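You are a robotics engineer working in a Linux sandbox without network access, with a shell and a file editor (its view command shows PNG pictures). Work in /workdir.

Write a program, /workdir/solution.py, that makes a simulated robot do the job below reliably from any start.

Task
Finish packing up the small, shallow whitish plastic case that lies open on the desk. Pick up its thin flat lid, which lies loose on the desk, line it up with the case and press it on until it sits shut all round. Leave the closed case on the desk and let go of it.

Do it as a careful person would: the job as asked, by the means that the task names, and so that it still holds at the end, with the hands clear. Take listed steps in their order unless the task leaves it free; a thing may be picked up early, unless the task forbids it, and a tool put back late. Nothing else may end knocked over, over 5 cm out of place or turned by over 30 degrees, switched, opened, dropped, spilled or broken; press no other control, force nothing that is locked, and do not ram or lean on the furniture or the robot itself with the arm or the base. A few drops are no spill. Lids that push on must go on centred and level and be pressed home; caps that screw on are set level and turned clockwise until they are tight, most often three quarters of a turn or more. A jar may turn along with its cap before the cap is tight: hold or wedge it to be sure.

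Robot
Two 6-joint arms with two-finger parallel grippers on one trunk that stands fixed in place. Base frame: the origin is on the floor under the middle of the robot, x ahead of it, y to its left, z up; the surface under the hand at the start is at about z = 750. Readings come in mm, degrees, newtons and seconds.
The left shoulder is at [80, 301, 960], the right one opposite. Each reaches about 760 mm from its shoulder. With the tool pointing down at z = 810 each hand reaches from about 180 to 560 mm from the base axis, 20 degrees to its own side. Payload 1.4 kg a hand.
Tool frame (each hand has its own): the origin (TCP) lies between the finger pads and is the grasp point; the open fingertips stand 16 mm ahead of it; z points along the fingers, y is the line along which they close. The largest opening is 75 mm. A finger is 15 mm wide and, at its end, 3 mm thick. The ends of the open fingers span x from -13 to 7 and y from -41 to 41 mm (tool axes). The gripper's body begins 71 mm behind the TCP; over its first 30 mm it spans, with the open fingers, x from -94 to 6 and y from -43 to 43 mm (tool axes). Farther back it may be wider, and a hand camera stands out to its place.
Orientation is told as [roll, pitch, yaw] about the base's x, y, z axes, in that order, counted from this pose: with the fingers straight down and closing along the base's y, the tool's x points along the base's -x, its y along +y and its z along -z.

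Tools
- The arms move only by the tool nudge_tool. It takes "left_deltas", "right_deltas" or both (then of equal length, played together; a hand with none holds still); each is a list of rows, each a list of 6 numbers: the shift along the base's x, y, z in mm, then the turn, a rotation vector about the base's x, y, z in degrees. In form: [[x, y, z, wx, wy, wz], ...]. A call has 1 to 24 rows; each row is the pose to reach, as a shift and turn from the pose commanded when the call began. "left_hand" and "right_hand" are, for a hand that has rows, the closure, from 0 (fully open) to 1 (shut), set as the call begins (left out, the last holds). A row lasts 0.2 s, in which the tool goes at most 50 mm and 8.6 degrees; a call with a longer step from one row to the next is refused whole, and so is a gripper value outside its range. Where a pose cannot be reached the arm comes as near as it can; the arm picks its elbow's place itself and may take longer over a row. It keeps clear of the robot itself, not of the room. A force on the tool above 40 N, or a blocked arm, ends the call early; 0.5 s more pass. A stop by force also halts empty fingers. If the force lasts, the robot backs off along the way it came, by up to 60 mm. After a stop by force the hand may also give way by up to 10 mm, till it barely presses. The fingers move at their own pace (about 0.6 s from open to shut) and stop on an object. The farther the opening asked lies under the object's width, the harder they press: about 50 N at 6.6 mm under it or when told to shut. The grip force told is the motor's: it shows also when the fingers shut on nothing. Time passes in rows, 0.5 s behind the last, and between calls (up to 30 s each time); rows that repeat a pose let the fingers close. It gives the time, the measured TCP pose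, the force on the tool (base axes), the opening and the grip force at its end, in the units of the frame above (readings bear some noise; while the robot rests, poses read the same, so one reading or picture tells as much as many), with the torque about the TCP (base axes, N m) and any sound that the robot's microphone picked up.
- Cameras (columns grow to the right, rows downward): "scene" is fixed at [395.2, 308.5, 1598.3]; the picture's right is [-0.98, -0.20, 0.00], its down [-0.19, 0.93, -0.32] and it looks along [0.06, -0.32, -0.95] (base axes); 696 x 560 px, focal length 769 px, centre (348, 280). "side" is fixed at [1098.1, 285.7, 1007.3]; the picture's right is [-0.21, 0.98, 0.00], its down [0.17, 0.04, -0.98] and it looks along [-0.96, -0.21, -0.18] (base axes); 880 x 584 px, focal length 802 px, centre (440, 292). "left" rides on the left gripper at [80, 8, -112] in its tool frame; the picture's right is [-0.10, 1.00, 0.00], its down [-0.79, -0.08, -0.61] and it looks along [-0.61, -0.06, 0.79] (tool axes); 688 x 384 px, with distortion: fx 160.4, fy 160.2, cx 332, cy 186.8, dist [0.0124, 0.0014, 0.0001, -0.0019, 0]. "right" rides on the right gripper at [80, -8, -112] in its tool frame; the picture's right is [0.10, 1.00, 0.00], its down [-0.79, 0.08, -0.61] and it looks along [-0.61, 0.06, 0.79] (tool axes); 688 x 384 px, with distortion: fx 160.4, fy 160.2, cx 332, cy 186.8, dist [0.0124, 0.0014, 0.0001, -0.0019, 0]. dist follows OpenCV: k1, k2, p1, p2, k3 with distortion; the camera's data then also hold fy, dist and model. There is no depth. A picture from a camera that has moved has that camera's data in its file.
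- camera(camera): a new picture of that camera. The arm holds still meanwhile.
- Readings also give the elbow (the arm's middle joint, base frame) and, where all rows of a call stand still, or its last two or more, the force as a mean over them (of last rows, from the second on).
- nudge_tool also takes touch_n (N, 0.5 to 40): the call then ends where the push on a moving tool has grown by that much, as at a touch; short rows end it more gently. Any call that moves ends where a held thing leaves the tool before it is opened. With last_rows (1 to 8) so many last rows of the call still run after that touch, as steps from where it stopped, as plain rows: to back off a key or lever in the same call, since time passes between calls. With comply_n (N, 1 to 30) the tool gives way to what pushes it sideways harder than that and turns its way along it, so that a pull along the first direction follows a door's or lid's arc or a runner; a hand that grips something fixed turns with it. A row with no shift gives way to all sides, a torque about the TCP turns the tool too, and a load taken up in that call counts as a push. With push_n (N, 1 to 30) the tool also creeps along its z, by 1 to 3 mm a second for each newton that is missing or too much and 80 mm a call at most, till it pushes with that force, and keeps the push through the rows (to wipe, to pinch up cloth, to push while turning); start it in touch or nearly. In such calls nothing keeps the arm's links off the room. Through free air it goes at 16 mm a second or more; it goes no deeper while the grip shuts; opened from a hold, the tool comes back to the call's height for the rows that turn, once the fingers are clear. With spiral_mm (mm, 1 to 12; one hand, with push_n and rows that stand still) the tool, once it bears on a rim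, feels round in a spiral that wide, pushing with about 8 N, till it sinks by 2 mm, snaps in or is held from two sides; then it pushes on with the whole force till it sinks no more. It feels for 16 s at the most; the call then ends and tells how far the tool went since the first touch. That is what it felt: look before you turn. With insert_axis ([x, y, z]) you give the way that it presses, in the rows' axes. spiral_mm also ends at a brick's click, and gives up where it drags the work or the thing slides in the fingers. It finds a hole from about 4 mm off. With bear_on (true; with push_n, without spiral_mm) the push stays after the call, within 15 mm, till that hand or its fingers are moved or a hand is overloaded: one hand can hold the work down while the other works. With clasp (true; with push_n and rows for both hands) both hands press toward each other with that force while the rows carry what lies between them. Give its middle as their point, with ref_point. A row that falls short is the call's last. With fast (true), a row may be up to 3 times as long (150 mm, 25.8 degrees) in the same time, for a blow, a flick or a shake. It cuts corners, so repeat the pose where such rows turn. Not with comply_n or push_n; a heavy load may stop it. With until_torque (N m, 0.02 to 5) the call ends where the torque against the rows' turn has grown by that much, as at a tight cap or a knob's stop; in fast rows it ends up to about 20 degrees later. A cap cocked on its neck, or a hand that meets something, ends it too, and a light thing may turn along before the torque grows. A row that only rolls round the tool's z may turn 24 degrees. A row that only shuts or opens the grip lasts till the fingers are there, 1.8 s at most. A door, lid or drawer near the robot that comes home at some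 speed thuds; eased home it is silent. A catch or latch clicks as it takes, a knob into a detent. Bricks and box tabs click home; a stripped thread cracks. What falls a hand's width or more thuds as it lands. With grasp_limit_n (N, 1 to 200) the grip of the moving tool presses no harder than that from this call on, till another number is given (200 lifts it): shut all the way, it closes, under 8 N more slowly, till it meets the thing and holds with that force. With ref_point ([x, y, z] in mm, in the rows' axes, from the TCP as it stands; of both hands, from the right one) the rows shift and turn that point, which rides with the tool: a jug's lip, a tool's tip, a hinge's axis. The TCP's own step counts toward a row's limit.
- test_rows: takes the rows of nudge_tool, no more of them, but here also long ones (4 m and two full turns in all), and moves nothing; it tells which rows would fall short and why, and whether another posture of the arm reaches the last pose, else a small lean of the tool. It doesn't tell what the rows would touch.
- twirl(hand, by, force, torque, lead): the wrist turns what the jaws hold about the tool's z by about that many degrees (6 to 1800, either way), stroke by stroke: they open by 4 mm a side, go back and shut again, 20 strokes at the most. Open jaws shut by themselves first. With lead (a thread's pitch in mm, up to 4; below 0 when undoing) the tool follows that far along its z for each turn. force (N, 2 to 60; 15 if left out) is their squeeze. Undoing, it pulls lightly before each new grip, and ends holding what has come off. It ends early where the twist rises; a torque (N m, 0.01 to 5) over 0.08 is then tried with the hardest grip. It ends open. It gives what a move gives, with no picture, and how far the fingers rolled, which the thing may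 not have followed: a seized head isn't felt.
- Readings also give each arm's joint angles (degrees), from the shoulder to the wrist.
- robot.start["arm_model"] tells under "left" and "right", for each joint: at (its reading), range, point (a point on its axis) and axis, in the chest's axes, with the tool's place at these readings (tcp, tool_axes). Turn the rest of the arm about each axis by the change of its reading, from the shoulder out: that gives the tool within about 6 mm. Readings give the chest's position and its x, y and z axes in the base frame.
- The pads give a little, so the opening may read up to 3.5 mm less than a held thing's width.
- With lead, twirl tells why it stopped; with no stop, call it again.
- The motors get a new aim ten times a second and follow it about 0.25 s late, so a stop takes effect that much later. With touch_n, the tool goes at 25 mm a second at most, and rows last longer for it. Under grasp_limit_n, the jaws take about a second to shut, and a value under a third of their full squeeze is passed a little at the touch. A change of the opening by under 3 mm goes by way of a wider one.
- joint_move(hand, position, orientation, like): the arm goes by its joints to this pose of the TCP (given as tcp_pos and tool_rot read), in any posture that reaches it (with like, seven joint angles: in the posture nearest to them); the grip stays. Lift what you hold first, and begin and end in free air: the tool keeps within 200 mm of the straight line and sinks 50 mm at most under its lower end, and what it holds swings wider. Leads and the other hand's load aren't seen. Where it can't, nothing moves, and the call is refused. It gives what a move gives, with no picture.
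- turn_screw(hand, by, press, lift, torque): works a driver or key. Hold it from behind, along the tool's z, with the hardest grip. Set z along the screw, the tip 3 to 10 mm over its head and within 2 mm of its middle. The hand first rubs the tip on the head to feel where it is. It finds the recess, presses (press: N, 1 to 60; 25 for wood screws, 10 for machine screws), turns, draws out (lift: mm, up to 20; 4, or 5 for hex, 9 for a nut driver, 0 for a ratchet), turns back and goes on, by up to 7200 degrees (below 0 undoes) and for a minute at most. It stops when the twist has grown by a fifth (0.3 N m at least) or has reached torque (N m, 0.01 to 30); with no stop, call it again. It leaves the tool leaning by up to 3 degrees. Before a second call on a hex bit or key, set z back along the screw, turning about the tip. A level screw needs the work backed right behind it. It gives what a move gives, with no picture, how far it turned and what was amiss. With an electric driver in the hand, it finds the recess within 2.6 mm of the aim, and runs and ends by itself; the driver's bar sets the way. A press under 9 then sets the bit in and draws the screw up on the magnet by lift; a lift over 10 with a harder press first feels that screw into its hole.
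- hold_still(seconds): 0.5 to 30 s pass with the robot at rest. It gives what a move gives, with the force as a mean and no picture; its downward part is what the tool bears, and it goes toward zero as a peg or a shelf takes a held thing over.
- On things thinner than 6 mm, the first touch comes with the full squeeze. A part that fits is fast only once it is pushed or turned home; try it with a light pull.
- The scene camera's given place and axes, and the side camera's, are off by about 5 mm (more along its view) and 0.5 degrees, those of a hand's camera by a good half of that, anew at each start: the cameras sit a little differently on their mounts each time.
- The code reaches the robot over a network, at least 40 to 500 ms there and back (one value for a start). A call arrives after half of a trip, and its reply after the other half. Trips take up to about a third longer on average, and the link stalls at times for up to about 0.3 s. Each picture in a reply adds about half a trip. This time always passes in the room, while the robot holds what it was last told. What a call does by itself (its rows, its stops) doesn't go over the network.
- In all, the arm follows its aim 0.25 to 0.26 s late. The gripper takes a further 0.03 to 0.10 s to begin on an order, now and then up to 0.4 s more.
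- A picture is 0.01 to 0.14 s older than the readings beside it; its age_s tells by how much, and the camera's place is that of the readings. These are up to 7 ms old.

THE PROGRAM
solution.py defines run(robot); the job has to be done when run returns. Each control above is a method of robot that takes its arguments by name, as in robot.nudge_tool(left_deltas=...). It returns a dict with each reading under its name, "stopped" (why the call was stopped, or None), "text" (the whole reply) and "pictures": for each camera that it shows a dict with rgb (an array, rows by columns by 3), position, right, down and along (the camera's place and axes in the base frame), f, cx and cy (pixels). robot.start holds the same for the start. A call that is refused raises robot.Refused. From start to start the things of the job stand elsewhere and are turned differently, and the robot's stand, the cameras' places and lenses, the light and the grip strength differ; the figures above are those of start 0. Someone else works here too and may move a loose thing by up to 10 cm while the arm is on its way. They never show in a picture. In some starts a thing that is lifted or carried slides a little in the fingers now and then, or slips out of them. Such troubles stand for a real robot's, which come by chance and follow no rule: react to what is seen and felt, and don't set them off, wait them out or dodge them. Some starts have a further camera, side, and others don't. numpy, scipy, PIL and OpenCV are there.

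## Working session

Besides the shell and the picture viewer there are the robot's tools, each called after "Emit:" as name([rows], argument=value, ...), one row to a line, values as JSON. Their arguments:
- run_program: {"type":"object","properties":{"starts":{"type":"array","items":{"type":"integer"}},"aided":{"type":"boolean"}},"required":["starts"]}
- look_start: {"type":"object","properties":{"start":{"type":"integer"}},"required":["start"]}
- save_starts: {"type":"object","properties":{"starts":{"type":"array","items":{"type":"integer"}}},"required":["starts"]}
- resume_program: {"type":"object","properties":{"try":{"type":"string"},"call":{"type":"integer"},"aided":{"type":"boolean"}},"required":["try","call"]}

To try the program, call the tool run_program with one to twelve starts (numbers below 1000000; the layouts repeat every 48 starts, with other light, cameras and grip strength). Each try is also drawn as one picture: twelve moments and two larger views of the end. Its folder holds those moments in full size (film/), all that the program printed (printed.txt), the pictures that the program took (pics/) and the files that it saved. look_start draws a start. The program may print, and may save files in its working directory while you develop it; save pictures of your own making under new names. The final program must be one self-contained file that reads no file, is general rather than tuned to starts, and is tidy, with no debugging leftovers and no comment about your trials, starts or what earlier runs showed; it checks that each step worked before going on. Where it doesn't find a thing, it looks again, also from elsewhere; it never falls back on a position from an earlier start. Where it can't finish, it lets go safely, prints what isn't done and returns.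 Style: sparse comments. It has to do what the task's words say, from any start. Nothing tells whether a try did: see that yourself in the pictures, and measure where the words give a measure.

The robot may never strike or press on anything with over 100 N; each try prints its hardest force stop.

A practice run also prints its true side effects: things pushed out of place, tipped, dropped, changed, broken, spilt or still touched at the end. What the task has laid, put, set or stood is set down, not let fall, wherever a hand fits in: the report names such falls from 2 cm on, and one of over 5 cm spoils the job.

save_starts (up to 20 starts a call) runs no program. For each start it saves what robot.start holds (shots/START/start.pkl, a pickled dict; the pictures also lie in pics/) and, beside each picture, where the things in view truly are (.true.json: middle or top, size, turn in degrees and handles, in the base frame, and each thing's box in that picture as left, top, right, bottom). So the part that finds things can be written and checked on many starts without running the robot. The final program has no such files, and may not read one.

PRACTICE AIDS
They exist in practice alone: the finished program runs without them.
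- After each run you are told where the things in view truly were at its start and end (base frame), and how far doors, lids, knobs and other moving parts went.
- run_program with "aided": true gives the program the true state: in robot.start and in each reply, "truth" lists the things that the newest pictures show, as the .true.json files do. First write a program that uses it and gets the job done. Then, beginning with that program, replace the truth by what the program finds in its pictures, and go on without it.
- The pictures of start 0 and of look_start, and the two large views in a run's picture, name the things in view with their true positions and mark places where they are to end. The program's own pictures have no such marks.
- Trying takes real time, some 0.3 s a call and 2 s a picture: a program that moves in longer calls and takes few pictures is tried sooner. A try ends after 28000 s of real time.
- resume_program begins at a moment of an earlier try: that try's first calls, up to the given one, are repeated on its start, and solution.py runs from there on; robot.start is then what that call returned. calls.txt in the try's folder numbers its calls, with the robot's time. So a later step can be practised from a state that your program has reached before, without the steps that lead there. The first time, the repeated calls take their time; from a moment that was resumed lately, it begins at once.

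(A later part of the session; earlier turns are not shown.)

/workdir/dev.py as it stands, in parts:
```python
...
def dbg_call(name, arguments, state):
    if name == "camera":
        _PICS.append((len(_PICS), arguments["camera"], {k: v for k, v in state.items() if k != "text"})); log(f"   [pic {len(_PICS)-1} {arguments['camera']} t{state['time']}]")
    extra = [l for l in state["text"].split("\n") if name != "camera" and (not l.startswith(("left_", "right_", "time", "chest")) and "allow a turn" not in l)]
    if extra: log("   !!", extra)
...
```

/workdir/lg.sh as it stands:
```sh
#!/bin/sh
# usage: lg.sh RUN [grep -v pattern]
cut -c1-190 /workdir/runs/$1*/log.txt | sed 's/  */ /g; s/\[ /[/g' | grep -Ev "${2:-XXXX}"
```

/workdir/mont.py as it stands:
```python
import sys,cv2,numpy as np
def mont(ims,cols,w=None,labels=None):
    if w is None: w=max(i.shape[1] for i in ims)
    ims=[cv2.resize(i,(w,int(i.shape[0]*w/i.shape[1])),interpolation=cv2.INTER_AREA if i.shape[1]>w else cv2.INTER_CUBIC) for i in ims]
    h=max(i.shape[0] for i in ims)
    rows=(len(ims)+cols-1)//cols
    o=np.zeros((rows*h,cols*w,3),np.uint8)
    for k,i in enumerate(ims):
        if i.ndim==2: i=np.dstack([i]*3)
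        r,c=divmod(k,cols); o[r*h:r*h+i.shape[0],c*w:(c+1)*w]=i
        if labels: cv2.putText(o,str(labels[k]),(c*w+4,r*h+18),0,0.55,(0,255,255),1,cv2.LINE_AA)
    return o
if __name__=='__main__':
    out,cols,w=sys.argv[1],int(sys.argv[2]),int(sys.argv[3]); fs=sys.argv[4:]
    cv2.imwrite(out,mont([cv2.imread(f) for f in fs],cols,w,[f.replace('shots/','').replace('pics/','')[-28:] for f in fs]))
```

```bash
cd /workdir && sed -i 's/"chest")) and/"chest", "stops so")) and/' dev.py && cat > vp.py <<'EOF'
import pickle,sys,cv2,glob,numpy as np
from mont import mont
P=pickle.load(open(glob.glob(f'runs/{sys.argv[1]}*/pics.pkl')[0],'rb'))
idx=eval(sys.argv[2]);cols=int(sys.argv[3]);w=int(sys.argv[4]);r=int(sys.argv[5]) if len(sys.argv)>5 else 110
ims=[]
for i in idx:
    _,cam,st=P[i];im=st['pictures'][cam]['rgb'][...,::-1]
    if cam in('left','right'): im=im[max(0,170-r):170+int(r*.7),332-r:332+r]
    ims.append(np.clip(im*1.2,0,255).astype(np.uint8))
cv2.imwrite('v/c.png',mont(ims,cols,w,list(idx)))
EOF
./lg.sh 015_start19 ' off |stops so' | sed -n '44,82p'; python3 vp.py 015_start19 "[4,9,10,11,12,13,14,15,17]" 3 500
```

```text
 [pic 8 left t59.2]
 sight lid rough 1.0 q 1.0 [442.6 -75.8 754.4] [-0.2 -0.1 44.5]
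 l t61.6 [442.5 -76.1 751.2] lag [1.3 -4.5 16.5 -0.9 -0.6 -0.1] Fz 6.3 op 74.7
 down [-0.1 -0.3 -3.8 -0.2 -0. -0.1]
 l t63.6 [445. -78.4 751. ] lag [3.8 -6.8 16.3 -1.4 -0.9 -0.1] Fz 5.1 op 59.0
 l t65.9 [441.4 -76.3 771.6] lag [-3.7 2.1 -11.5 0.8 0.9 -0.1] Fz -3.2 op 59.0
 l t69.5 [559.1 112.8 793.9] lag [1.1 0.8 6.2 0.1 -0.6 0.3] Fz 0.4 op 59.0
 [pic 9 left t69.5]
 held q 0.78 0.76 [1.1 -0.6 -0.6 1.5 -0.1 0.2]
 sight case rough 0.19 q 0.66 [590.9 161.7 759.2] [2.8 2.1 59.1]
 l t72.4 [575.7 140.6 781.1] lag [-0.1 -0.5 4.9 0.3 -0.4 0.5] Fz 0.5 op 59.0
 [pic 10 left t72.4]
 held q 0.94 0.94 [-0.2 0.7 0.1 -1.7 0.2 0.1]
 case q 0.33 [-0.2 -0.6 0.2 0. 0. -0.1]
 l t74.7 [571.9 141.8 797. ] lag [-3.8 1.2 -12.1 0.3 1.1 -0. ] Fz -1.7 op 59.0
 l t76.7 [617.5 212.8 792.1] lag [-0.2 -2.4 3.9 -0.3 -0.1 0.3] Fz 0.4 op 59.0
 [pic 11 left t76.7]
 held q 0.76 0.76 [0.7 -0.5 -0.3 1.2 0.6 0.1]
 sight case rough 0.51 q 0.88 [590.5 160.6 763.9] [-1. 0.5 58.9]
 l t79.4 [597.8 188.3 770.7] lag [-1.4 2.5 -8. 0.4 0.8 -0. ] Fz -0.9 op 59.0
 [pic 12 left t79.4]
 held q 0.69 0.52 [-0.4 -0.3 0.2 1.1 -1.1 0.7]
 case q 0.98 [-1.2 -2.8 1. -0. 0. 0.1]
 REL hover [-10.1 30.1 11.4] [4.7 5.2 0.4] TRUE [-10. 30.2 10.5] yaw -1.0 tilt 8 case [593.0, 156.0, 756.0]
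 l t81.3 [590.8 167.2 774.4] lag [-3.1 3. -8.9 0.5 1.2 -0.1] Fz -1.7 op 59.0
 [pic 13 left t81.3]
 held q 0.84 0.84 [0. 0.2 0.4 0.1 -0.2 -0.6]
 case q 0.0 [0. 0. 0. 0. 0. 0.]
 REL hover [-5.3 8.7 16.4] [3.1 4.7 -0.7] TRUE [-4.6 7.7 15.5] yaw -1.0 tilt 7 case [593.0, 156.0, 756.0]
 l t82.9 [591.5 161. 773.2] lag [-2.5 3. -5.7 0.3 0.7 -0.2] Fz -0.8 op 59.0
 [pic 14 left t82.9]
 held q 0.86 0.84 [-0.4 0.2 -0.2 -1.5 -0. 0.4]
 case q 0.27 [0.9 -0.5 2.1 -0. 0.1 0.3]
 REL hover [-2. 3.8 15. ] [1.7 3.2 0.3] TRUE [-0.7 3.1 14.5] yaw 0.0 tilt 6 case [593.0, 156.0, 756.0]
 l t85.4 [593.2 157.4 769. ] lag [0.3 1.6 5.7 -0.1 -0.1 -0.1] Fz 1.5 op 59.0
 [pic 15 left t85.4]
 REL land [1.3 1.5 10.8] [3.1 3.6 0.1] TRUE [3.1 0.7 10.5] yaw -1.0 tilt 7 case [593.0, 156.0, 756.0]
 l t88.4 [596.4 142.4 767.6] lag [1.5 0.6 4.2 -0.1 -0.5 -0.2] Fz 0.1 op 59.0
 [pic 16 left t88.4]
```

View /workdir/v/c.png

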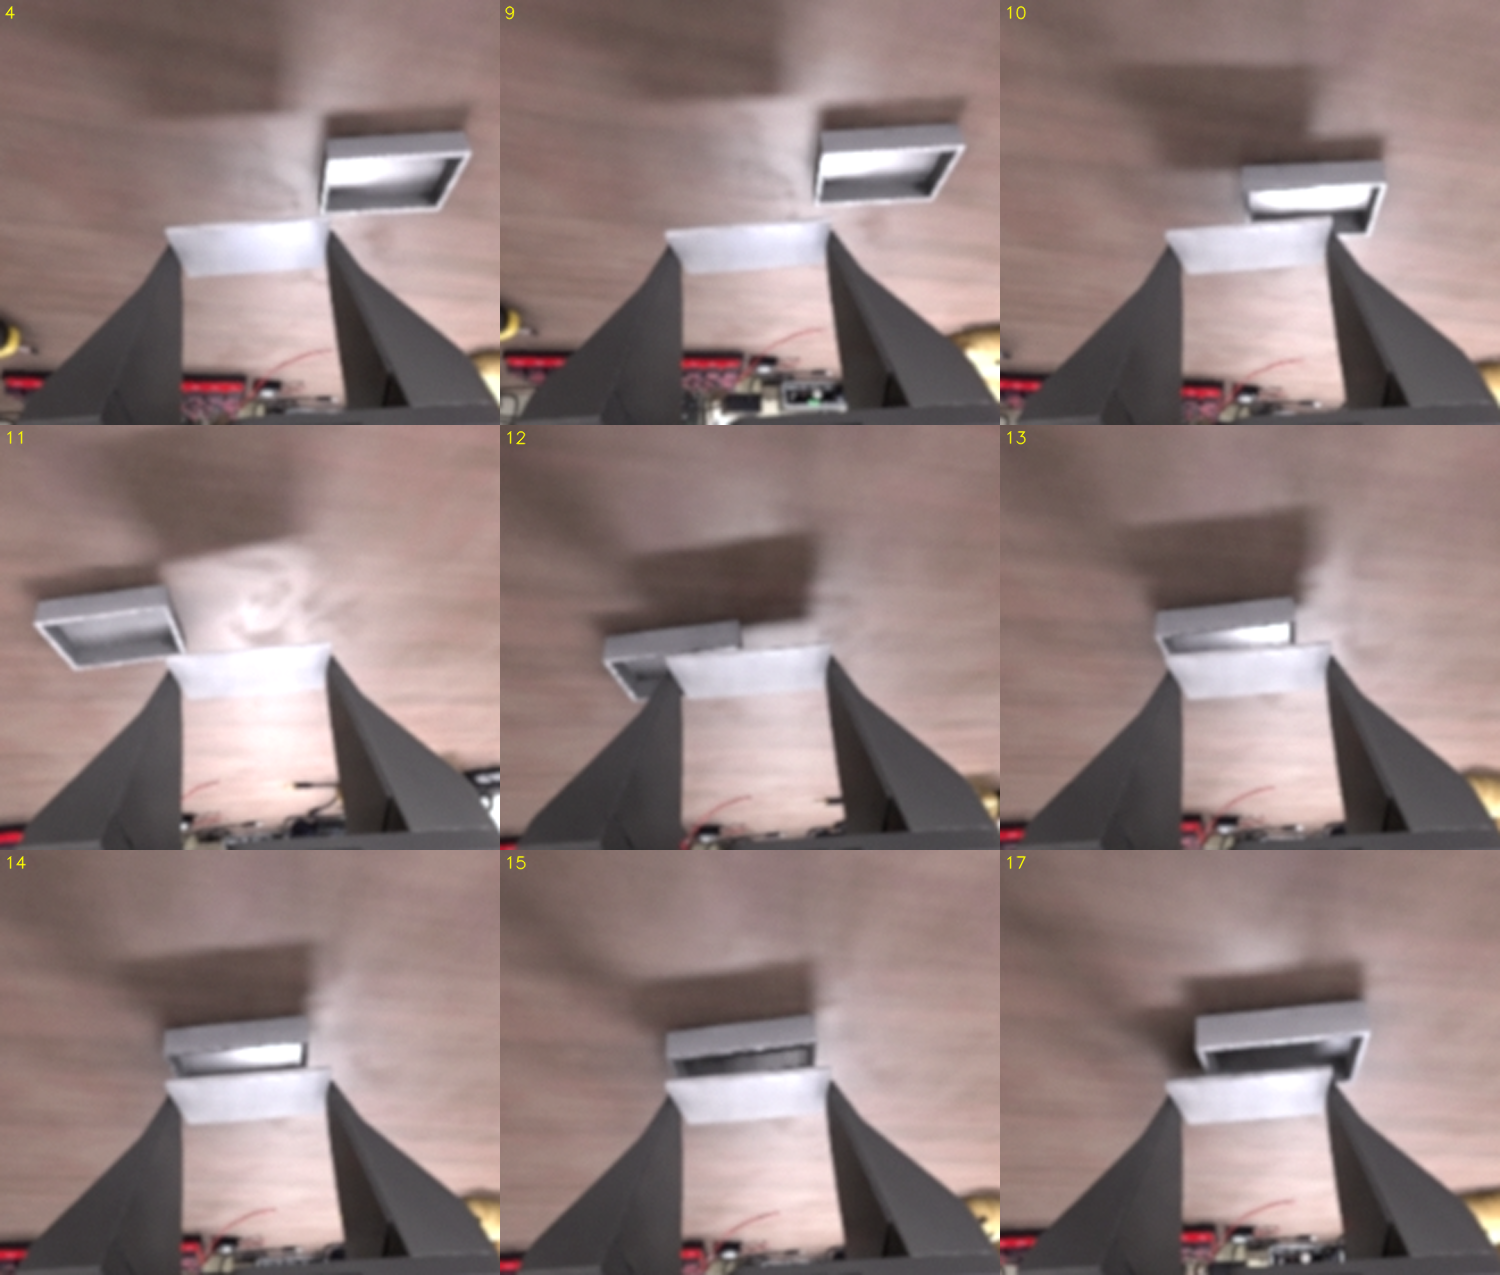

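```bash
cd /workdir && cat p1.py
```

```text
"""Closes the small plastic case: picks up the lid, leads it in corner first and presses it home."""
from collections import namedtuple

import cv2
import numpy as np
from scipy.ndimage import map_coordinates
from scipy.optimize import least_squares
from scipy.spatial.transform import Rotation
from scipy.special import ndtr

# Lengths are in mm, angles in degrees. A thing's pose is that of the middle of its top, x along its length.
Shape = namedtuple("Shape", "name length width height wall")
LID = Shape("lid", 60.0, 36.0, 5.0, 0.0)
CASE = Shape("case", 56.0, 34.0, 12.0, 2.0)
PLUG_DEPTH = 1.5
DESK = 750.0
UP = np.array([0.0, 0.0, 1.0])
ALL_YAWS = range(0, 180, 5)


class Setback(Exception):
    """A step did not work; the scene has to be looked at anew."""


# ---------------------------------------------------------------- geometry

def pose(p=(0, 0, 0), w=(0, 0, 0)):
    p, w = np.broadcast_arrays(np.asarray(p, float), np.asarray(w, float))
    T = np.zeros(p.shape[:-1] + (4, 4))
    T[..., :3, :3] = Rotation.from_rotvec(np.radians(w).reshape(-1, 3)).as_matrix().reshape(p.shape + (3,))
    T[..., :3, 3] = p
    T[..., 3, 3] = 1
    return T


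def vec(*parts):
    return np.stack(np.broadcast_arrays(*parts), -1).astype(float)


def grid(*axes):
    return vec(*np.meshgrid(*axes, indexing="ij")).reshape(-1, len(axes))


def place(T):
    return T[..., :3, 3]


def turn(T):
    R = T[..., :3, :3]
    return np.degrees(Rotation.from_matrix(R.reshape(-1, 3, 3)).as_rotvec()).reshape(R.shape[:-1])


def heading(T):
    return np.degrees(np.arctan2(T[..., 1, 0], T[..., 0, 0]))


def wrap(angle, period=360):
    return (angle + period / 2) % period - period / 2


def apart(A, B):
    return np.linalg.norm((place(A) - place(B))[..., :2], axis=-1)


def apply(T, points):
    return points @ np.swapaxes(T[..., :3, :3], -1, -2) + T[..., None, :3, 3]


def between(A, B):
    """Shift and rotation vector, in the base's axes, that lead from A to B."""
    return np.concatenate([place(B) - place(A), turn(B @ np.linalg.inv(A))], -1)


def moved(T, step):
    step = np.asarray(step, float)
    out = pose(w=step[..., 3:]) @ T
    out[..., :3, 3] = place(T) + step[..., :3]
    return out


def raised(T, height):
    return pose(vec(0, 0, height)) @ T


def lying(shape, x, y, yaw):
    return pose(vec(x, y, DESK + shape.height), vec(0, 0, yaw))


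def slope(T):
    return np.degrees(np.arccos(np.clip(T[..., 2, 2], -1, 1)))


def corners(shape, margin=0.0):
    x, y = shape.length / 2 + margin, shape.width / 2 + margin
    return grid([-x, x], [-y, y], [0, -shape.height])


def outline(shape, step=4):
    """Points round the top (along the middle of the rim, if there is one) and their outward normals."""
    points, normals = [], []
    for normal in vec([1, -1, 0, 0], [0, 0, 1, -1], 0):
        size, run = (shape.length, shape.width) if normal[0] else (shape.width, shape.length)
        count = int((run - 2 * shape.wall - 3) // step)
        for s in (np.arange(count) - (count - 1) / 2) * step:
            points.append(normal * (size - shape.wall) / 2 + np.cross(UP, normal) * s)
            normals.append(normal)
    return np.array(points), np.array(normals)


# ---------------------------------------------------------------- vision

def contrast(shape, inside, middle, outside):
    """About 1 on a bright rim, or on the edge of a bright plate, and 0 or less elsewhere."""
    bright, dark = (middle, np.maximum(inside, outside)) if shape.wall else (inside, outside)
    return np.tanh((bright - dark) / (0.06 * (bright + dark) + 3))


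class View:
    def __init__(self, picture, correction=np.eye(4)):
        self.rgb = picture["rgb"].astype(np.float32)
        self.white = np.maximum(1.3 * self.rgb[..., 2] - 0.3 * self.rgb[..., 0], 0)
        axes = np.array([picture["right"], picture["down"], picture["along"]]).T
        self.pose = correction @ pose(picture["position"], turn(axes))
        self.focal = np.array([picture["f"], picture.get("fy", picture["f"])])
        self.centre = np.array([picture["cx"], picture["cy"]])
        self.dist = picture.get("dist", np.zeros(5))

    def project(self, points):
        q = (points - place(self.pose)) @ self.pose[:3, :3]
        x, y = (np.clip(q[..., i] / np.maximum(q[..., 2], 1e-3), -5, 5) for i in (0, 1))
        k1, k2, p1, p2, k3 = self.dist
        r = x * x + y * y
        return self.centre + self.focal * vec(x * k + 2 * p1 * x * y + p2 * (r + 2 * x * x),
                                              y * k + p1 * (r + 2 * y * y) + 2 * p2 * x * y)

    def sample(self, points, image):
        uv = self.project(points).astype(np.float32)
        return cv2.remap(image, uv[..., 0], uv[..., 1], cv2.INTER_LINEAR)

    def uncovered(self, points, covers):
        seen = np.ones(len(points), bool)
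        for cover in covers:
            hull = cv2.convexHull(self.project(cover).astype(np.float32))
            seen &= [cv2.pointPolygonTest(hull, tuple(uv), True) < -3 for uv in self.project(points).tolist()]
        return seen

    def sweep(self, shape, frame, radius, yaws=ALL_YAWS, count=1):
        """The likeliest poses of the shape in the frame's x-y plane, with their merits up to 1."""
        half = int(radius + shape.length * 0.6)
        span = np.arange(-half, half + 1.0)
        plan = self.sample(apply(frame, vec(span, span[:, None], 0)), self.white)
        beyond = np.hypot(span, span[:, None]) > radius
        reach = 3 if shape.wall else 2
        found = []
        for yaw in yaws:
            turned = cv2.warpAffine(plan, cv2.getRotationMatrix2D((half, half), float(yaw), 1), plan.shape)
            total, worst = 0, 1
            for axis, size, run in ((1, shape.length, shape.width), (0, shape.width, shape.length)):
                order = 1 if axis else -1
                along, across = (1, int(run) - 7)[::order], (3, 1)[::order]
                image = cv2.blur(turned, across)
                for sign in (1, -1):
                    inside, outside = np.roll(image, sign * reach, axis), np.roll(image, -sign * reach, axis)
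                    edge = cv2.blur(contrast(shape, inside, image, outside), along)
                    edge = cv2.dilate(edge, np.ones(across[::-1], np.uint8))
                    edge = np.roll(edge, -sign * int((size - shape.wall) / 2), axis)
                    total, worst = total + edge, np.minimum(worst, edge)
            merit = (total / 4 + worst) / 2
            merit[beyond] = -1
            for _ in range(count):
                _, best, _, (u, v) = cv2.minMaxLoc(cv2.GaussianBlur(merit, (3, 3), 0.5))
                cv2.circle(merit, (u, v), 20, -1, -1)
                found.append((best, frame @ pose(w=UP * yaw) @ pose([u - half, v - half, 0])))
        kept = []
        for merit, T in sorted(found, key=lambda f: -f[0]):
            if all(apart(T, other) > 20 for _, other in kept):
                kept.append((merit, T))
        return kept[:count]

    def edges(self, shape, T, points, normals, reach):
        """Where the outline really runs near the points: pixels, unit normals and weights."""
        uv = self.project(apply(T, points))
        along = self.project(apply(T, points + np.cross(UP, normals))) - uv
        across = along[:, ::-1] * [1, -1] / np.linalg.norm(along, axis=1, keepdims=True)
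        scale = ((self.project(apply(T, points + normals)) - uv) * across).sum(1)
        across *= np.sign(scale)[:, None]
        offsets = np.arange(-reach - 3, reach + 3.01, 0.1)
        at = (uv[:, None, None] + offsets[:, None, None] * across[:, None, None]
              + np.linspace(-1.5, 1.5, 4)[:, None] * along[:, None, None])
        profiles = map_coordinates(self.white, [at[..., 1], at[..., 0]], order=3, mode="nearest").mean(2)
        windows = np.lib.stride_tricks.sliding_window_view(profiles, 61, axis=1)
        d = np.linspace(-3, 3, 61)
        shifts, weights = [], []
        for window, px in zip(windows, np.abs(scale)):
            if shape.wall:
                a, b = ndtr((d + px * shape.wall / 2) / 0.8), ndtr((d - px * shape.wall / 2) / 0.8)
                basis = vec(1 - a, a - b, b)
                levels = window @ np.linalg.pinv(basis).T
                first = max(0, (window @ (a - b - (a - b).mean())).argmax() - 10)
                best = first + ((window - levels @ basis.T) ** 2).sum(1)[first:first + 21].argmin()
                levels = levels[best]
            else:
                best = (window[:, 25] - window[:, 35]).argmax()
                levels = window[best, [15, 30, 45]]
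            shifts.append(offsets[best + 30])
            weights.append(np.clip(contrast(shape, *np.maximum(levels, 0)), 0, 1))
        return uv + np.array(shifts)[:, None] * across, across, np.array(weights)

    def fit(self, shape, start, spread, prior=None, covers=(), reaches=(3, 2, 1.5, 1)):
        """Refines a pose; spread tells how far it may lie from the prior, in the thing's own axes."""
        prior = start if prior is None else prior
        every, outward = outline(shape)
        offset = np.linalg.inv(prior) @ start
        x = np.r_[place(offset), turn(offset)]
        for reach in reaches:
            T = prior @ pose(x[:3], x[3:])
            seen = self.uncovered(apply(T, every), covers)
            if seen.sum() < 6:
                return T, 0.0
            pixels, across, weights = self.edges(shape, T, every[seen], outward[seen], reach)

            def misfit(x):
                error = self.project(apply(prior @ pose(x[:3], x[3:]), every[seen])) - pixels
                return (error * across).sum(1)

            x = x + least_squares(lambda dx: np.r_[misfit(x + dx) * weights, 0.3 * (x + dx) / spread], np.zeros(6),
                                  loss="soft_l1", f_scale=0.3, ftol=1e-4).x
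        return prior @ pose(x[:3], x[3:]), float(np.mean(weights * (np.abs(misfit(x)) < 0.7)))

    def things(self, frame, radius):
        """The lid and the open case, as far as they show within radius of the frame."""
        found = {}
        for merit, T in self.sweep(LID, frame, radius, count=4):
            if merit > 0.6:
                rim, case = self.sweep(CASE, raised(T, CASE.height - LID.height), 16, range(-6, 7, 3))[0]
                if rim > 0.42:
                    found.setdefault(CASE, case)
                elif merit > 0.88:
                    found.setdefault(LID, T)
        return found


class DeskMap:
    """How much room there is at each place of the desk, told by its colour in the scene picture."""
    CELL = 2.0

    def __init__(self, view, things):
        self.origin = np.array([150.0, -450.0])
        self.things = things
        self.cells = vec(*np.meshgrid(np.arange(150, 900, self.CELL), np.arange(-450, 450, self.CELL),
                                      indexing="ij"), DESK)
        r, g, b = np.log(cv2.GaussianBlur(view.sample(self.cells, view.rgb), (0, 0), 2) + 8).transpose(2, 0, 1)
        colour = vec(r - b, g - (r + b) / 2, (r + g + b) / 3)
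        nearest = np.min([np.linalg.norm(self.cells - place(T), axis=-1) for T in things.values()], 0)
        shown = view.sample(self.cells, np.ones_like(view.white)) > 0.99
        ring = shown & (nearest > 45) & (nearest < 75)
        usual = np.median(colour[ring if ring.any() else shown], 0)
        bare = (np.abs(colour - usual) < [0.11, 0.035, 0.6]).all(-1).astype(np.uint8)
        _, labels = cv2.connectedComponents(cv2.medianBlur(bare, 7))
        self.bare = labels == 1 + np.bincount(labels.ravel(), minlength=2)[1:].argmax()
        hull = cv2.fillConvexPoly(np.zeros_like(bare), cv2.convexHull(np.argwhere(self.bare)[:, ::-1]), 1)
        self.desk = cv2.erode(hull, np.ones((9, 9), np.uint8)) > 0

    def distance(self, points, ignored, edge_too):
        """From the points to the nearest thing on the desk but the ignored ones, or to the desk's edge."""
        blocked = self.desk & ~self.bare
        for shape in ignored:
            local = apply(np.linalg.inv(self.things[shape]), self.cells)
            blocked &= (np.abs(local[..., :2]) > [shape.length / 2 + 14, shape.width / 2 + 14]).any(-1)
        if edge_too:
            blocked |= ~self.desk
        room = cv2.distanceTransform((~blocked).astype(np.uint8), cv2.DIST_L2, 5) * self.CELL
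        index = np.moveaxis((points[..., :2] - self.origin) / self.CELL, -1, 0)
        return map_coordinates(room, index.reshape(2, -1), order=0, mode="nearest").reshape(index.shape[1:])
```

```bash
cd /workdir && cat p2.py
```

```text
# ---------------------------------------------------------------- arms

TIP = np.array([5.0, 0.0, 16.0])
FINGERS_DOWN = pose(w=(0, 180, 0))
WIDEST = 75.0
JOINT_STIFFNESS = np.array([80.0, 80.0, 80.0, 10.0, 10.0, 10.0])  # N m / rad


def aim(azimuth, tilt, roll=0):
    """Hand turned to the azimuth, its fingers leaning that way by tilt."""
    return pose(w=vec(0, 0, azimuth)) @ pose(w=vec(0, -tilt, 0)) @ pose(w=vec(0, 0, roll)) @ FINGERS_DOWN


class Link:
    def __init__(self, robot):
        self.robot = robot
        self.state = robot.start
        self.snapped = False

    def call(self, name, **arguments):
        try:
            reply = getattr(self.robot, name)(**arguments)
        except self.robot.Refused as refusal:
            raise Setback(f"{name} was refused: {refusal}")
        self.state = {**self.state, **reply}
        self.snapped |= "snap" in str(reply.get("heard"))
        dbg_call(name, arguments, self.state)  #D
        return reply


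class Arm:
    """Hand poses are those of the point between the fingertips, corrected by what the hand's camera saw."""

    def __init__(self, link, side):
        self.link, self.side = link, side
        model = link.state["arm_model"][side]
        chest = pose(link.state["chest position"], turn(np.array(link.state["chest axes"]).T))
        self.used = np.linalg.norm(model["axis"], axis=1) > 0.5
        self.axes = np.array(model["axis"])[self.used] @ chest[:3, :3].T
        self.axes /= np.linalg.norm(self.axes, axis=1, keepdims=True)
        self.pivots = apply(chest, np.array(model["point"])[self.used])
        self.zero = np.array(model["at"])[self.used]
        self.limits = np.array(model["range"])[self.used].T
        self.home = chest @ pose(model["tcp"], turn(np.array(model["tool_axes"]).T)) @ pose(TIP)
        outward = 35 if side == "left" else -35
        self.rest = pose([*self.pivots[0, :2], DESK + 190], UP * outward) @ pose([260, 0, 0]) @ aim(0, 5)
        self.command = self.reading
        self.in_step = True
        self.lean = np.eye(4)
        self.rise = 0.0

    def read(self, name):
        return self.link.state[f"{self.side}_{name}"]

    @property
    def reading(self):
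        angles = Rotation.from_euler("xyz", self.read("tool_rot"), degrees=True).as_rotvec()
        return pose(self.read("tcp_pos"), np.degrees(angles)) @ FINGERS_DOWN @ pose(TIP)

    @property
    def hand(self):
        return raised(self.reading, self.rise) @ self.lean

    def as_read(self, T):
        return raised(T, -self.rise) @ np.linalg.inv(self.lean)

    def view(self):
        picture = self.link.call("camera", camera=self.side)["pictures"][self.side]
        return View(picture, self.hand @ np.linalg.inv(self.reading))

    def learn(self, shape, seen):
        """Corrects the hand's pose so that the thing seen lies level on the desk, and returns its pose."""
        hand = self.hand
        relative = np.linalg.inv(hand) @ seen
        axis = np.cross(seen[:3, 2], UP)
        hand = moved(hand, np.r_[0, 0, 0, np.degrees(axis)])
        self.lean = pose(w=turn(np.linalg.inv(self.reading) @ hand))
        self.rise += DESK + shape.height - place(hand @ relative)[2]
        return self.hand @ relative

    def forward(self, q):
        T, axes, pivots = np.broadcast_to(np.eye(4), q.shape[:-1] + (4, 4)), [], []
        for axis, pivot, angle in zip(self.axes, self.pivots, np.moveaxis(q - self.zero, -1, 0)):
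            axes.append(T[..., :3, :3] @ axis)
            pivots.append(T[..., :3, :3] @ pivot + place(T))
            T = T @ pose(pivot, axis * angle[..., None]) @ pose(-pivot)
        T, axes = T @ self.home, np.stack(axes, -2)
        return T, np.cross(axes, place(T)[..., None, :] - np.stack(pivots, -2)), axes

    def inverse(self, T, rounds=60):
        q = np.zeros(T.shape[:-2] + (6,)) + self.zero
        for _ in range(rounds):
            at, shifts, axes = self.forward(q)
            error = between(at, T) * np.repeat([1, np.radians(200)], 3)
            if np.abs(error).max() < 0.01:
                break
            J = np.concatenate([shifts, 200 * axes], -1)
            step = np.degrees(np.linalg.solve(J @ np.swapaxes(J, -1, -2) + 100 * np.eye(6), J @ error[..., None]))[..., 0]
            step /= np.maximum(1, np.abs(step).max(-1, keepdims=True) / 20)
            q = np.clip(q + step, self.limits[0] + 2, self.limits[1] - 2)
        return q, np.linalg.norm(error, axis=-1)

    def bearing(self, T):
        x, y, _ = np.moveaxis(place(T) - self.pivots[0], -1, 0)
        return np.degrees(np.arctan2(y, x))

    def askew(self, T):
        """Angle between the way the hand faces and the arm's own direction."""
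        return np.abs(wrap(np.degrees(np.arctan2(-T[..., 0, 1], T[..., 1, 1])) - self.bearing(T)))

    def outward(self, T, distance):
        return pose(place(pose(w=vec(0, 0, self.bearing(T))) @ pose([distance, 0, 0]))) @ T

    def reaches(self, T, margin):
        fits = np.array(self.askew(T) < 75)
        if fits.any():
            fits[fits] = self.inverse(self.outward(self.as_read(T), margin)[fits], 20)[1] < 1
        return fits

    def play(self, rows, opening=None, **options):
        if opening is not None:
            options[f"{self.side}_hand"] = float(np.clip(1 - opening / WIDEST, 0, 1))
        for first in range(0, len(rows), 24):
            part = np.array(rows[first:first + 24])
            options[f"{self.side}_deltas"] = between(self.command @ pose(-TIP), part @ pose(-TIP)).tolist()
            reply = self.link.call("nudge_tool", **options)
            self.command = part[-1]
            dbg_arm(self)  #D
            if "out of reach" in reply["text"]:
                self.in_step = False
            if reply["stopped"]:
                self.command = self.reading
                raise Setback(f"the {self.side} arm was stopped: {reply['stopped']}")

    def move(self, *targets, pace=20, keep_lead=False, **options):
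        """Straight moves. With keep_lead the command keeps its lead over the hand, which makes up for friction."""
        rows = [self.command]
        for target in targets:
            goal = self.as_read(target)
            if keep_lead:
                goal = moved(self.command, between(self.reading, goal))
            step = between(rows[-1], goal)
            count = int(max(np.linalg.norm(step[:3]) / pace, np.linalg.norm(step[3:]) / min(6, pace / 1.5))) + 1
            rows += list(moved(rows[-1], np.linspace(0, 1, count + 1)[1:, None] * step))
        self.play(rows[1:] + rows[-1:], **options)

    def move_joints(self, q, least=1, **options):
        start = self.inverse(self.command)[0]
        path = self.forward(np.linspace(start, q, 21))[0]
        steps = between(path[:-1], path[1:])
        busiest = max(np.linalg.norm(steps[:, :3], axis=1).max() / 40, np.linalg.norm(steps[:, 3:], axis=1).max() / 7)
        rows = list(self.forward(np.linspace(start, q, max(least, int(20 * busiest) + 1) + 1)[1:])[0])
        self.play(rows + rows[-1:], **options)

    def aloft(self, T):
        height = max(0, DESK + 115 - place(T)[2])
        return self.outward(raised(T, height), -0.5 * height)

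    def travel(self, target, **options):
        """A long move with an empty hand, well above the desk."""
        if place(self.hand)[2] < DESK + 100:
            self.move(self.aloft(self.hand), pace=25)
        self.move_joints(self.inverse(self.as_read(self.aloft(target)))[0], **options)
        if place(target)[2] < DESK + 115:
            self.move(target, pace=25)

    def park(self):
        if np.linalg.norm(between(self.command, self.as_read(self.rest))) > 15:
            self.travel(self.rest)
        if not self.in_step:
            tcp = self.rest @ pose(-TIP) @ FINGERS_DOWN
            angles = Rotation.from_matrix(tcp[:3, :3]).as_euler("xyz", degrees=True)
            self.link.call("joint_move", hand=self.side, position=place(tcp).tolist(), orientation=angles.tolist(),
                           like=list(self.read("joint angles")))
            self.command, self.in_step = self.rest, True

    def set_fingers(self, opening, **options):
        self.play([self.command] * 3, opening, **options)

    def push_down(self, touching, force):
        """Winds the soft joints up from the touching pose so that the hand pushes straight down."""
        q = self.inverse(touching)[0]
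        torques = self.forward(q)[1] @ (-force * UP) / 1000
        self.move_joints(q + np.degrees(torques / JOINT_STIFFNESS), least=5)
```

```bash
cd /workdir && cat p3.py
```

```text
# ---------------------------------------------------------------- planning

# quarter: quarter turns from the thing's length to the way the hand faces; ahead: fingertips past its middle
Grip = namedtuple("Grip", "arm quarter tilt ahead")
LID_TILTS = np.arange(6.0, 29, 2)
CARRY_TILTS = np.arange(6.0, 49, 3)
ENTRY_PITCH, ENTRY_ROLL = 4.5, 3.0
CAMERA = np.array([80.0, 0.0, -112.0]) - TIP


def facing(thing, quarter):
    return thing @ pose(w=vec(0, 0, 90 * quarter))


def holding(thing, grip):
    return facing(thing, grip.quarter) @ pose(vec(grip.ahead, 0, 0)) @ aim(0, grip.tilt)


def thickness(shape, grip):
    return shape.length if grip.quarter % 2 else shape.width


def approach_opening(shape, grip):
    return min(WIDEST, thickness(shape, grip) + 22)


def can_grip(thing, grip, margin):
    hand = holding(thing, grip)
    return grip.arm.reaches(raised(hand, -8), margin) & grip.arm.reaches(raised(hand, 60), margin / 2)


def can_seat(case, grip, margin):
    return grip.arm.reaches(holding(case, grip._replace(tilt=grip.tilt - ENTRY_PITCH, ahead=8)), margin)


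def crowding(desk, shape, thing, grip, ignored):
    """Grows where the low parts of the hand would come near other things."""
    y = approach_opening(shape, grip) / 2
    probes = np.array([[0, y, 0], [0, -y, 0], [0, y + 5, -30], [0, -y - 5, -30], CAMERA])
    points = apply(raised(holding(thing, grip), -shape.height), probes)
    lacking = np.maximum(0, [12, 12, 16, 16, 32] - desk.distance(points, ignored, False))
    return (lacking * (points[..., 2] < DESK + 55)).sum(-1)


def grips(arms, desk, shape, thing, tilts, margin=18):
    """Every way to take the thing, each with its cost."""
    found = []
    for arm in arms:
        for quarter in range(4):
            ahead = -np.clip(tilts - 36, 0, 12) * (0.5 if quarter % 2 else 1)
            every = Grip(arm, quarter, tilts, ahead)
            costs = tilts + 0.08 * arm.askew(holding(thing, every)) + crowding(desk, shape, thing, every, [shape])
            found += [(costs[i], Grip(arm, quarter, tilts[i], ahead[i]))
                      for i in np.flatnonzero(can_grip(thing, every, margin))]
    return sorted(found, key=lambda f: f[0])


def direct_grip(desk, lid_grips, case):
    """The best grip on the lid that also serves to seat it where the case stands."""
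    if desk.distance(place(case), desk.things, True) < 45:
        return None
    options = []
    for cost, grip in lid_grips:
        for flip in (0, 2):
            there = grip._replace(quarter=grip.quarter + flip)
            if can_seat(case, there, 12):
                options.append((cost + 0.08 * grip.arm.askew(holding(case, there)), grip))
    return min(options, key=lambda o: o[0])[1] if options else None


def best_move(desk, shape, carry_grips, users):
    """The grip and the free spot with which to bring a thing where one of the users' grips works well."""
    thing = desk.things[shape]
    others = [T for other, T in desk.things.items() if other != shape]
    spots = lying(shape, *grid(np.arange(300, 700, 20), np.arange(-300, 320, 20)).T, 0)
    room = desk.distance(place(spots), desk.things, True)
    keep = (room > 50) & (apart(spots, thing) > 15)
    for other in others:
        keep &= (apart(spots, other) > 90) & (apart(spots, other) < 200)
    spots, room = spots[keep], room[keep]
    if not len(spots):
        raise Setback("no free spot on the desk")
    way = place(thing) + np.linspace(0, 1, 12)[:, None, None] * (place(spots) - place(thing))
    base = (0.04 * apart(spots, thing) + 0.2 * np.maximum(0, 75 - room)
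            + 0.5 * np.maximum(0, 40 - desk.distance(way, [shape], False)).mean(0))
    skews = np.arange(-40.0, 41, 20)[:, None]
    options = []
    for use_cost, user in users:
        goals = spots @ pose(w=vec(0, 0, user.arm.bearing(spots) + skews - 90 * user.quarter))
        useful = can_seat(goals, user, 30)
        goals, costs = goals[useful], (use_cost + base + 0.08 * np.abs(skews))[useful]
        for carry_cost, grip in carry_grips if len(goals) else ():
            for goal in (goals, facing(goals, 2)):
                total = (costs + 0.5 * carry_cost + 0.03 * np.abs(wrap(heading(goal) - heading(thing)))
                         + 0.05 * grip.arm.askew(holding(goal, grip)) + crowding(desk, shape, goal, grip, [shape]))
                total[~can_grip(goal, grip, 15)] = np.inf
                options.append((total.min(), grip, goal[total.argmin()]))
    cost, grip, goal = min(options, key=lambda o: o[0], default=(np.inf, None, None))
    if np.isinf(cost):
        raise Setback(f"no spot to bring the {shape.name} to")
    return grip, goal


def leanest(options, each):
    """The cheapest few options for each arm and quarter."""
    counts = {}
    for option in options:
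        counts.setdefault(option[1][:2], []).append(option)
    return [option for group in counts.values() for option in group[:4 * each:4]]


# ---------------------------------------------------------------- the job

class Job:
    def __init__(self, robot):
        self.link = Link(robot)
        self.arms = [Arm(self.link, side) for side in ("left", "right")]
        self.load = None

    def survey(self):
        for arm in self.arms:
            arm.park()
        view = View(self.link.call("camera", camera="scene")["pictures"]["scene"])
        things = view.things(lying(LID, 560, 50, 0), 330)
        log("survey", {s.name: np.r_[place(T), heading(T)] for s, T in things.items()})  #D
        if len(things) < 2:
            raise Setback("the lid or the case is not in sight")
        return DeskMap(view, things)

    def sight(self, arm, view, shape, guess, radius):
        """Finds a thing on the desk near the guess in a hand's picture."""
        about = place(guess)
        frames = [moved(guess, np.r_[UP * z, arm.hand[:3, 1] * t]) for z, t in grid([-9, 0, 9], [-4, 0, 4])]
        rough = sorted((view.sweep(shape, frame, radius, range(-12, 13, 4))[0] for frame in frames), key=lambda r: -r[0])
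        fits = [view.fit(shape, T, [15, 15, 12, 3, 3, 8], pose([*place(T)[:2], about[2]], UP * heading(T)))
                for T in (guess, rough[0][1], rough[1][1])]
        seen, quality = max(fits, key=lambda f: f[1] - 0.01 * slope(f[0]))
        log("  sight", shape.name, "rough", round(rough[0][0], 2), "q", round(quality, 2), place(seen), turn(seen))  #D
        if quality > (0.55 if shape.wall else 0.75) and slope(seen) < 9 and abs(place(seen)[2] - about[2]) < 25:
            return seen
        return None

    def locate(self, arm, view, shape, guess):
        seen = self.sight(arm, view, shape, guess, 30)
        if seen is None:
            rough = view.things(lying(LID, *place(guess)[:2], 0), 135).get(shape)
            if rough is not None:
                rough = facing(rough, 2 * round(wrap(heading(guess) - heading(rough)) / 180))
                seen = self.sight(arm, view, shape, rough, 15)
        if seen is None:
            raise Setback(f"the {shape.name} is not where it was")
        return arm.learn(shape, seen)

    def pick(self, shape, thing, grip):
        """Takes the thing from the desk and returns its pose in the hand."""
        arm = grip.arm
        heights = [14, 32, 60] if grip.tilt < 32 else [30, 50, 80]
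        arm.travel(raised(holding(thing, grip), heights[-1]), opening=approach_opening(shape, grip))
        level = 2
        for _ in range(12):
            thing = self.locate(arm, arm.view(), shape, thing)
            if not can_grip(thing, grip, 3):
                raise Setback(f"the {shape.name} has moved out of this grip's reach")
            off = between(arm.hand, holding(thing, grip))
            miss = np.hypot(*off[:2]) + abs(off[5])
            log("  off", off, "level", level)  #D
            if level == 0 and miss < 6:
                break
            if miss > 25 and level < 2:
                level = 2
                arm.move(raised(arm.hand, 35))
            elif miss < 25:
                level = max(0, level - 1)
            arm.move(raised(holding(thing, grip), heights[level]), keep_lead=miss < 25)
        else:
            raise Setback(f"the hand does not settle over the {shape.name}")
        arm.move(raised(holding(thing, grip), -shape.height - 7), pace=6, keep_lead=True)
        log("  down", between(holding(thing, grip), arm.hand))  #D
        if place(arm.hand)[2] > DESK + (6 if shape.wall else 3):
            raise Setback(f"the fingers did not get down beside the {shape.name}")
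        arm.set_fingers(0, grasp_limit_n=15 if shape.wall else 25)
        self.load = (shape, thing, grip)
        self.check_grip()
        return np.linalg.inv(arm.hand) @ thing

    def check_grip(self):
        shape, _, grip = self.load
        if not -4 < grip.arm.read("opening") - thickness(shape, grip) < (12 if shape.wall else 1.5):
            raise Setback(f"the {shape.name} is not properly in the fingers")

    def lift(self, height):
        arm = self.load[2].arm
        arm.move(raised(arm.hand, height + 10), pace=8)
        self.check_grip()

    def carry(self, target):
        self.load[2].arm.move(target, pace=16)
        self.check_grip()

    def release(self):
        shape, _, grip = self.load
        grip.arm.set_fingers(approach_opening(shape, grip))
        self.load = None
        grip.arm.move(raised(grip.arm.hand, 45), pace=8)

    def set_down(self, goal):
        shape, _, grip = self.load
        arm, hand = grip.arm, raised(holding(goal, grip), -shape.height)
        self.carry(raised(hand, 30))
        arm.move(raised(hand, 10), pace=8)
        arm.move(raised(hand, -10), pace=5, keep_lead=True)
        self.release()

    def relocate(self, shape, thing, grip, goal):
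        self.pick(shape, thing, grip)
        self.lift(22)
        self.set_down(goal)

    def lid_in_hand(self, view, held):
        """The lid's pose in the hand, seen anew since it may slide there."""
        hand = self.load[2].arm.hand
        before = hand @ held
        frames = [moved(before, np.r_[UP * z, hand[:3, 1] * t]) for z, t in grid([-4, 0, 4], range(-20, 21, 5))]
        _, rough = max((view.sweep(LID, frame, 14, [0])[0] for frame in frames), key=lambda r: r[0])
        spread = [2, 2, 2, 1.5, 1.5, 1.5]
        seen, quality = view.fit(LID, before, spread)
        other, other_quality = view.fit(LID, rough, spread)
        if other_quality > quality + 0.05:
            seen, quality = other, other_quality
        log("  held q", round(quality, 2), round(other_quality, 2), between(before, seen))  #D
        if quality < 0.6:
            raise Setback("the lid does not show clearly in the fingers")
        return np.linalg.inv(hand) @ seen

    def covers(self, held):
        """Outlines of the lid and of the fingers, which hide the case."""
        arm = self.load[2].arm
        y = arm.read("opening") / 2
        fingers = [vec([0, 0, 0, 0, -30], [y, y + 4, y + 22, y, y], [2, 2, -55, -55, -20]) * [1, s, 1] for s in (1, -1)]
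        return [apply(arm.hand @ held, corners(LID))] + [apply(arm.hand, finger) for finger in fingers]

    def seat(self, held, case, side):
        """One try at leading the lid in corner first and pressing it home. Returns the lid's and case's poses."""
        _, _, grip = self.load
        arm = grip.arm

        def hand_for(ahead, aside, height, lean=1.0):
            angles = lean * np.array([side * ENTRY_ROLL, ENTRY_PITCH, 0])
            lid = facing(facing(case, grip.quarter) @ pose([ahead, side * aside, height], angles), -grip.quarter)
            return lid @ np.linalg.inv(held)

        for _ in range(3):
            self.carry(hand_for(-9, 60, 30))
            view, before = arm.view(), case
            held = self.lid_in_hand(view, held)
            case = self.locate(arm, view, CASE, case)
            if not (arm.reaches(hand_for(8, 0, 5), 3) and arm.reaches(hand_for(-9, 60, 30), 0)):
                raise Setback("the case is out of reach for this grip on the lid")
            if apart(case, before) < 25:
                break
        spread = [2, 0.7] if grip.quarter % 2 else [0.7, 2]
        for ahead, aside, height in ((-6, 24, 24), (-3.5, 9, 17), (-2, 3.5, 12)):
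            arm.move(hand_for(ahead, aside, height), pace=8, keep_lead=True)
            self.check_grip()
            view = arm.view()
            held = self.lid_in_hand(view, held)
            seen, quality = view.fit(CASE, case, [*spread, 0.7, 0.3, 0.3, 0.7], covers=self.covers(held),
                                     reaches=(4, 2, 1))
            log("  case q", round(quality, 2), between(case, seen))  #D
            if quality > 0.45:
                case = arm.learn(CASE, seen)
            elif aside > 20:
                return held, case
            dbg_rel(self, "hover", facing(case, grip.quarter), facing(arm.hand @ held, grip.quarter), side)  #D
        touch = LID.height - PLUG_DEPTH + 3
        arm.move(hand_for(-1.8, 1.3, touch), hand_for(-1.8, 1.3, touch - 7), pace=3, keep_lead=True)
        dbg_rel(self, "land", facing(case, grip.quarter), facing(arm.hand @ held, grip.quarter), side, True)  #D
        start = arm.hand
        ahead, aside = facing(case, grip.quarter)[:3, 0], -side * facing(case, grip.quarter)[:3, 1]
        arm.move(*(pose(ahead * x + aside * y) @ start for x, y in ((0, 8), (7, 8), (9, 11))), pace=2, keep_lead=True)
        dbg_rel(self, "slid", facing(case, grip.quarter), facing(arm.hand @ held, grip.quarter), side, True)  #D
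        level = hand_for(0, 0, 0, lean=0)
        level[:3, 3] = place(arm.hand) + ahead + aside - 3 * UP
        arm.move(level, pace=1.5, keep_lead=True)
        dbg_rel(self, "level", facing(case, grip.quarter), facing(arm.hand @ held, grip.quarter), side, True)  #D
        touching = arm.reading
        case = pose([*(place(arm.hand @ held) - place(case))[:2], 0]) @ case
        for force in (12, 18, 24):
            snapped = self.link.snapped
            arm.push_down(touching, force + 3)
            if snapped:
                break
        arm.push_down(touching, 4)
        log("SNAP", self.link.snapped)  #D
        return held, case

    def close(self, lid, case, grip):
        held = self.pick(LID, lid, grip)
        self.lift(22)
        flips = [facing(case, 0), facing(case, 2)]
        case = min(flips, key=lambda T: grip.arm.askew(holding(T, grip)))
        side = np.sign(place(np.linalg.inv(facing(case, grip.quarter)) @ lid)[1]) or 1
        for attempt in range(4):
            held, case = self.seat(held, case, side)
            if self.link.snapped:
                return self.release()
            self.lift(18)
            side = -side
        raise Setback("the lid did not snap in")

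    def step(self):
        desk = self.survey()
        lid, case = desk.things[LID], desk.things[CASE]
        lid_grips = grips(self.arms, desk, LID, lid, LID_TILTS)
        grip = direct_grip(desk, lid_grips, case)
        if grip:
            log("direct", grip.arm.side, grip[1:])  #D
            return self.close(lid, case, grip)
        carry_grips = grips(self.arms, desk, CASE, case, CARRY_TILTS, 10)
        if not carry_grips:
            raise Setback("the case is out of reach")
        grip, goal = best_move(desk, CASE, leanest(carry_grips, 1), leanest(lid_grips, 2))
        log("relocate", grip.arm.side, grip[1:], place(goal), heading(goal))  #D
        self.relocate(CASE, case, grip, goal)

    def recover(self):
        """Puts back what the hand still holds and opens it."""
        if self.load is None:
            return
        shape, origin, grip = self.load
        try:
            self.check_grip()
            self.lift(10)
            self.set_down(origin)
        except Setback:
            if self.load:
                self.release()


def run(robot):
    job = Job(robot)
    for _ in range(5):
        try:
            job.step()
        except Setback as setback:
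            print(f"Setback: {setback}.")
            log("SETBACK", setback)  #D
            job.recover()
        if job.link.snapped:
            break
    for arm in job.arms:
        arm.park()
    print("The case is shut." if job.link.snapped else "Not done: the lid is not pressed onto the case.")
```

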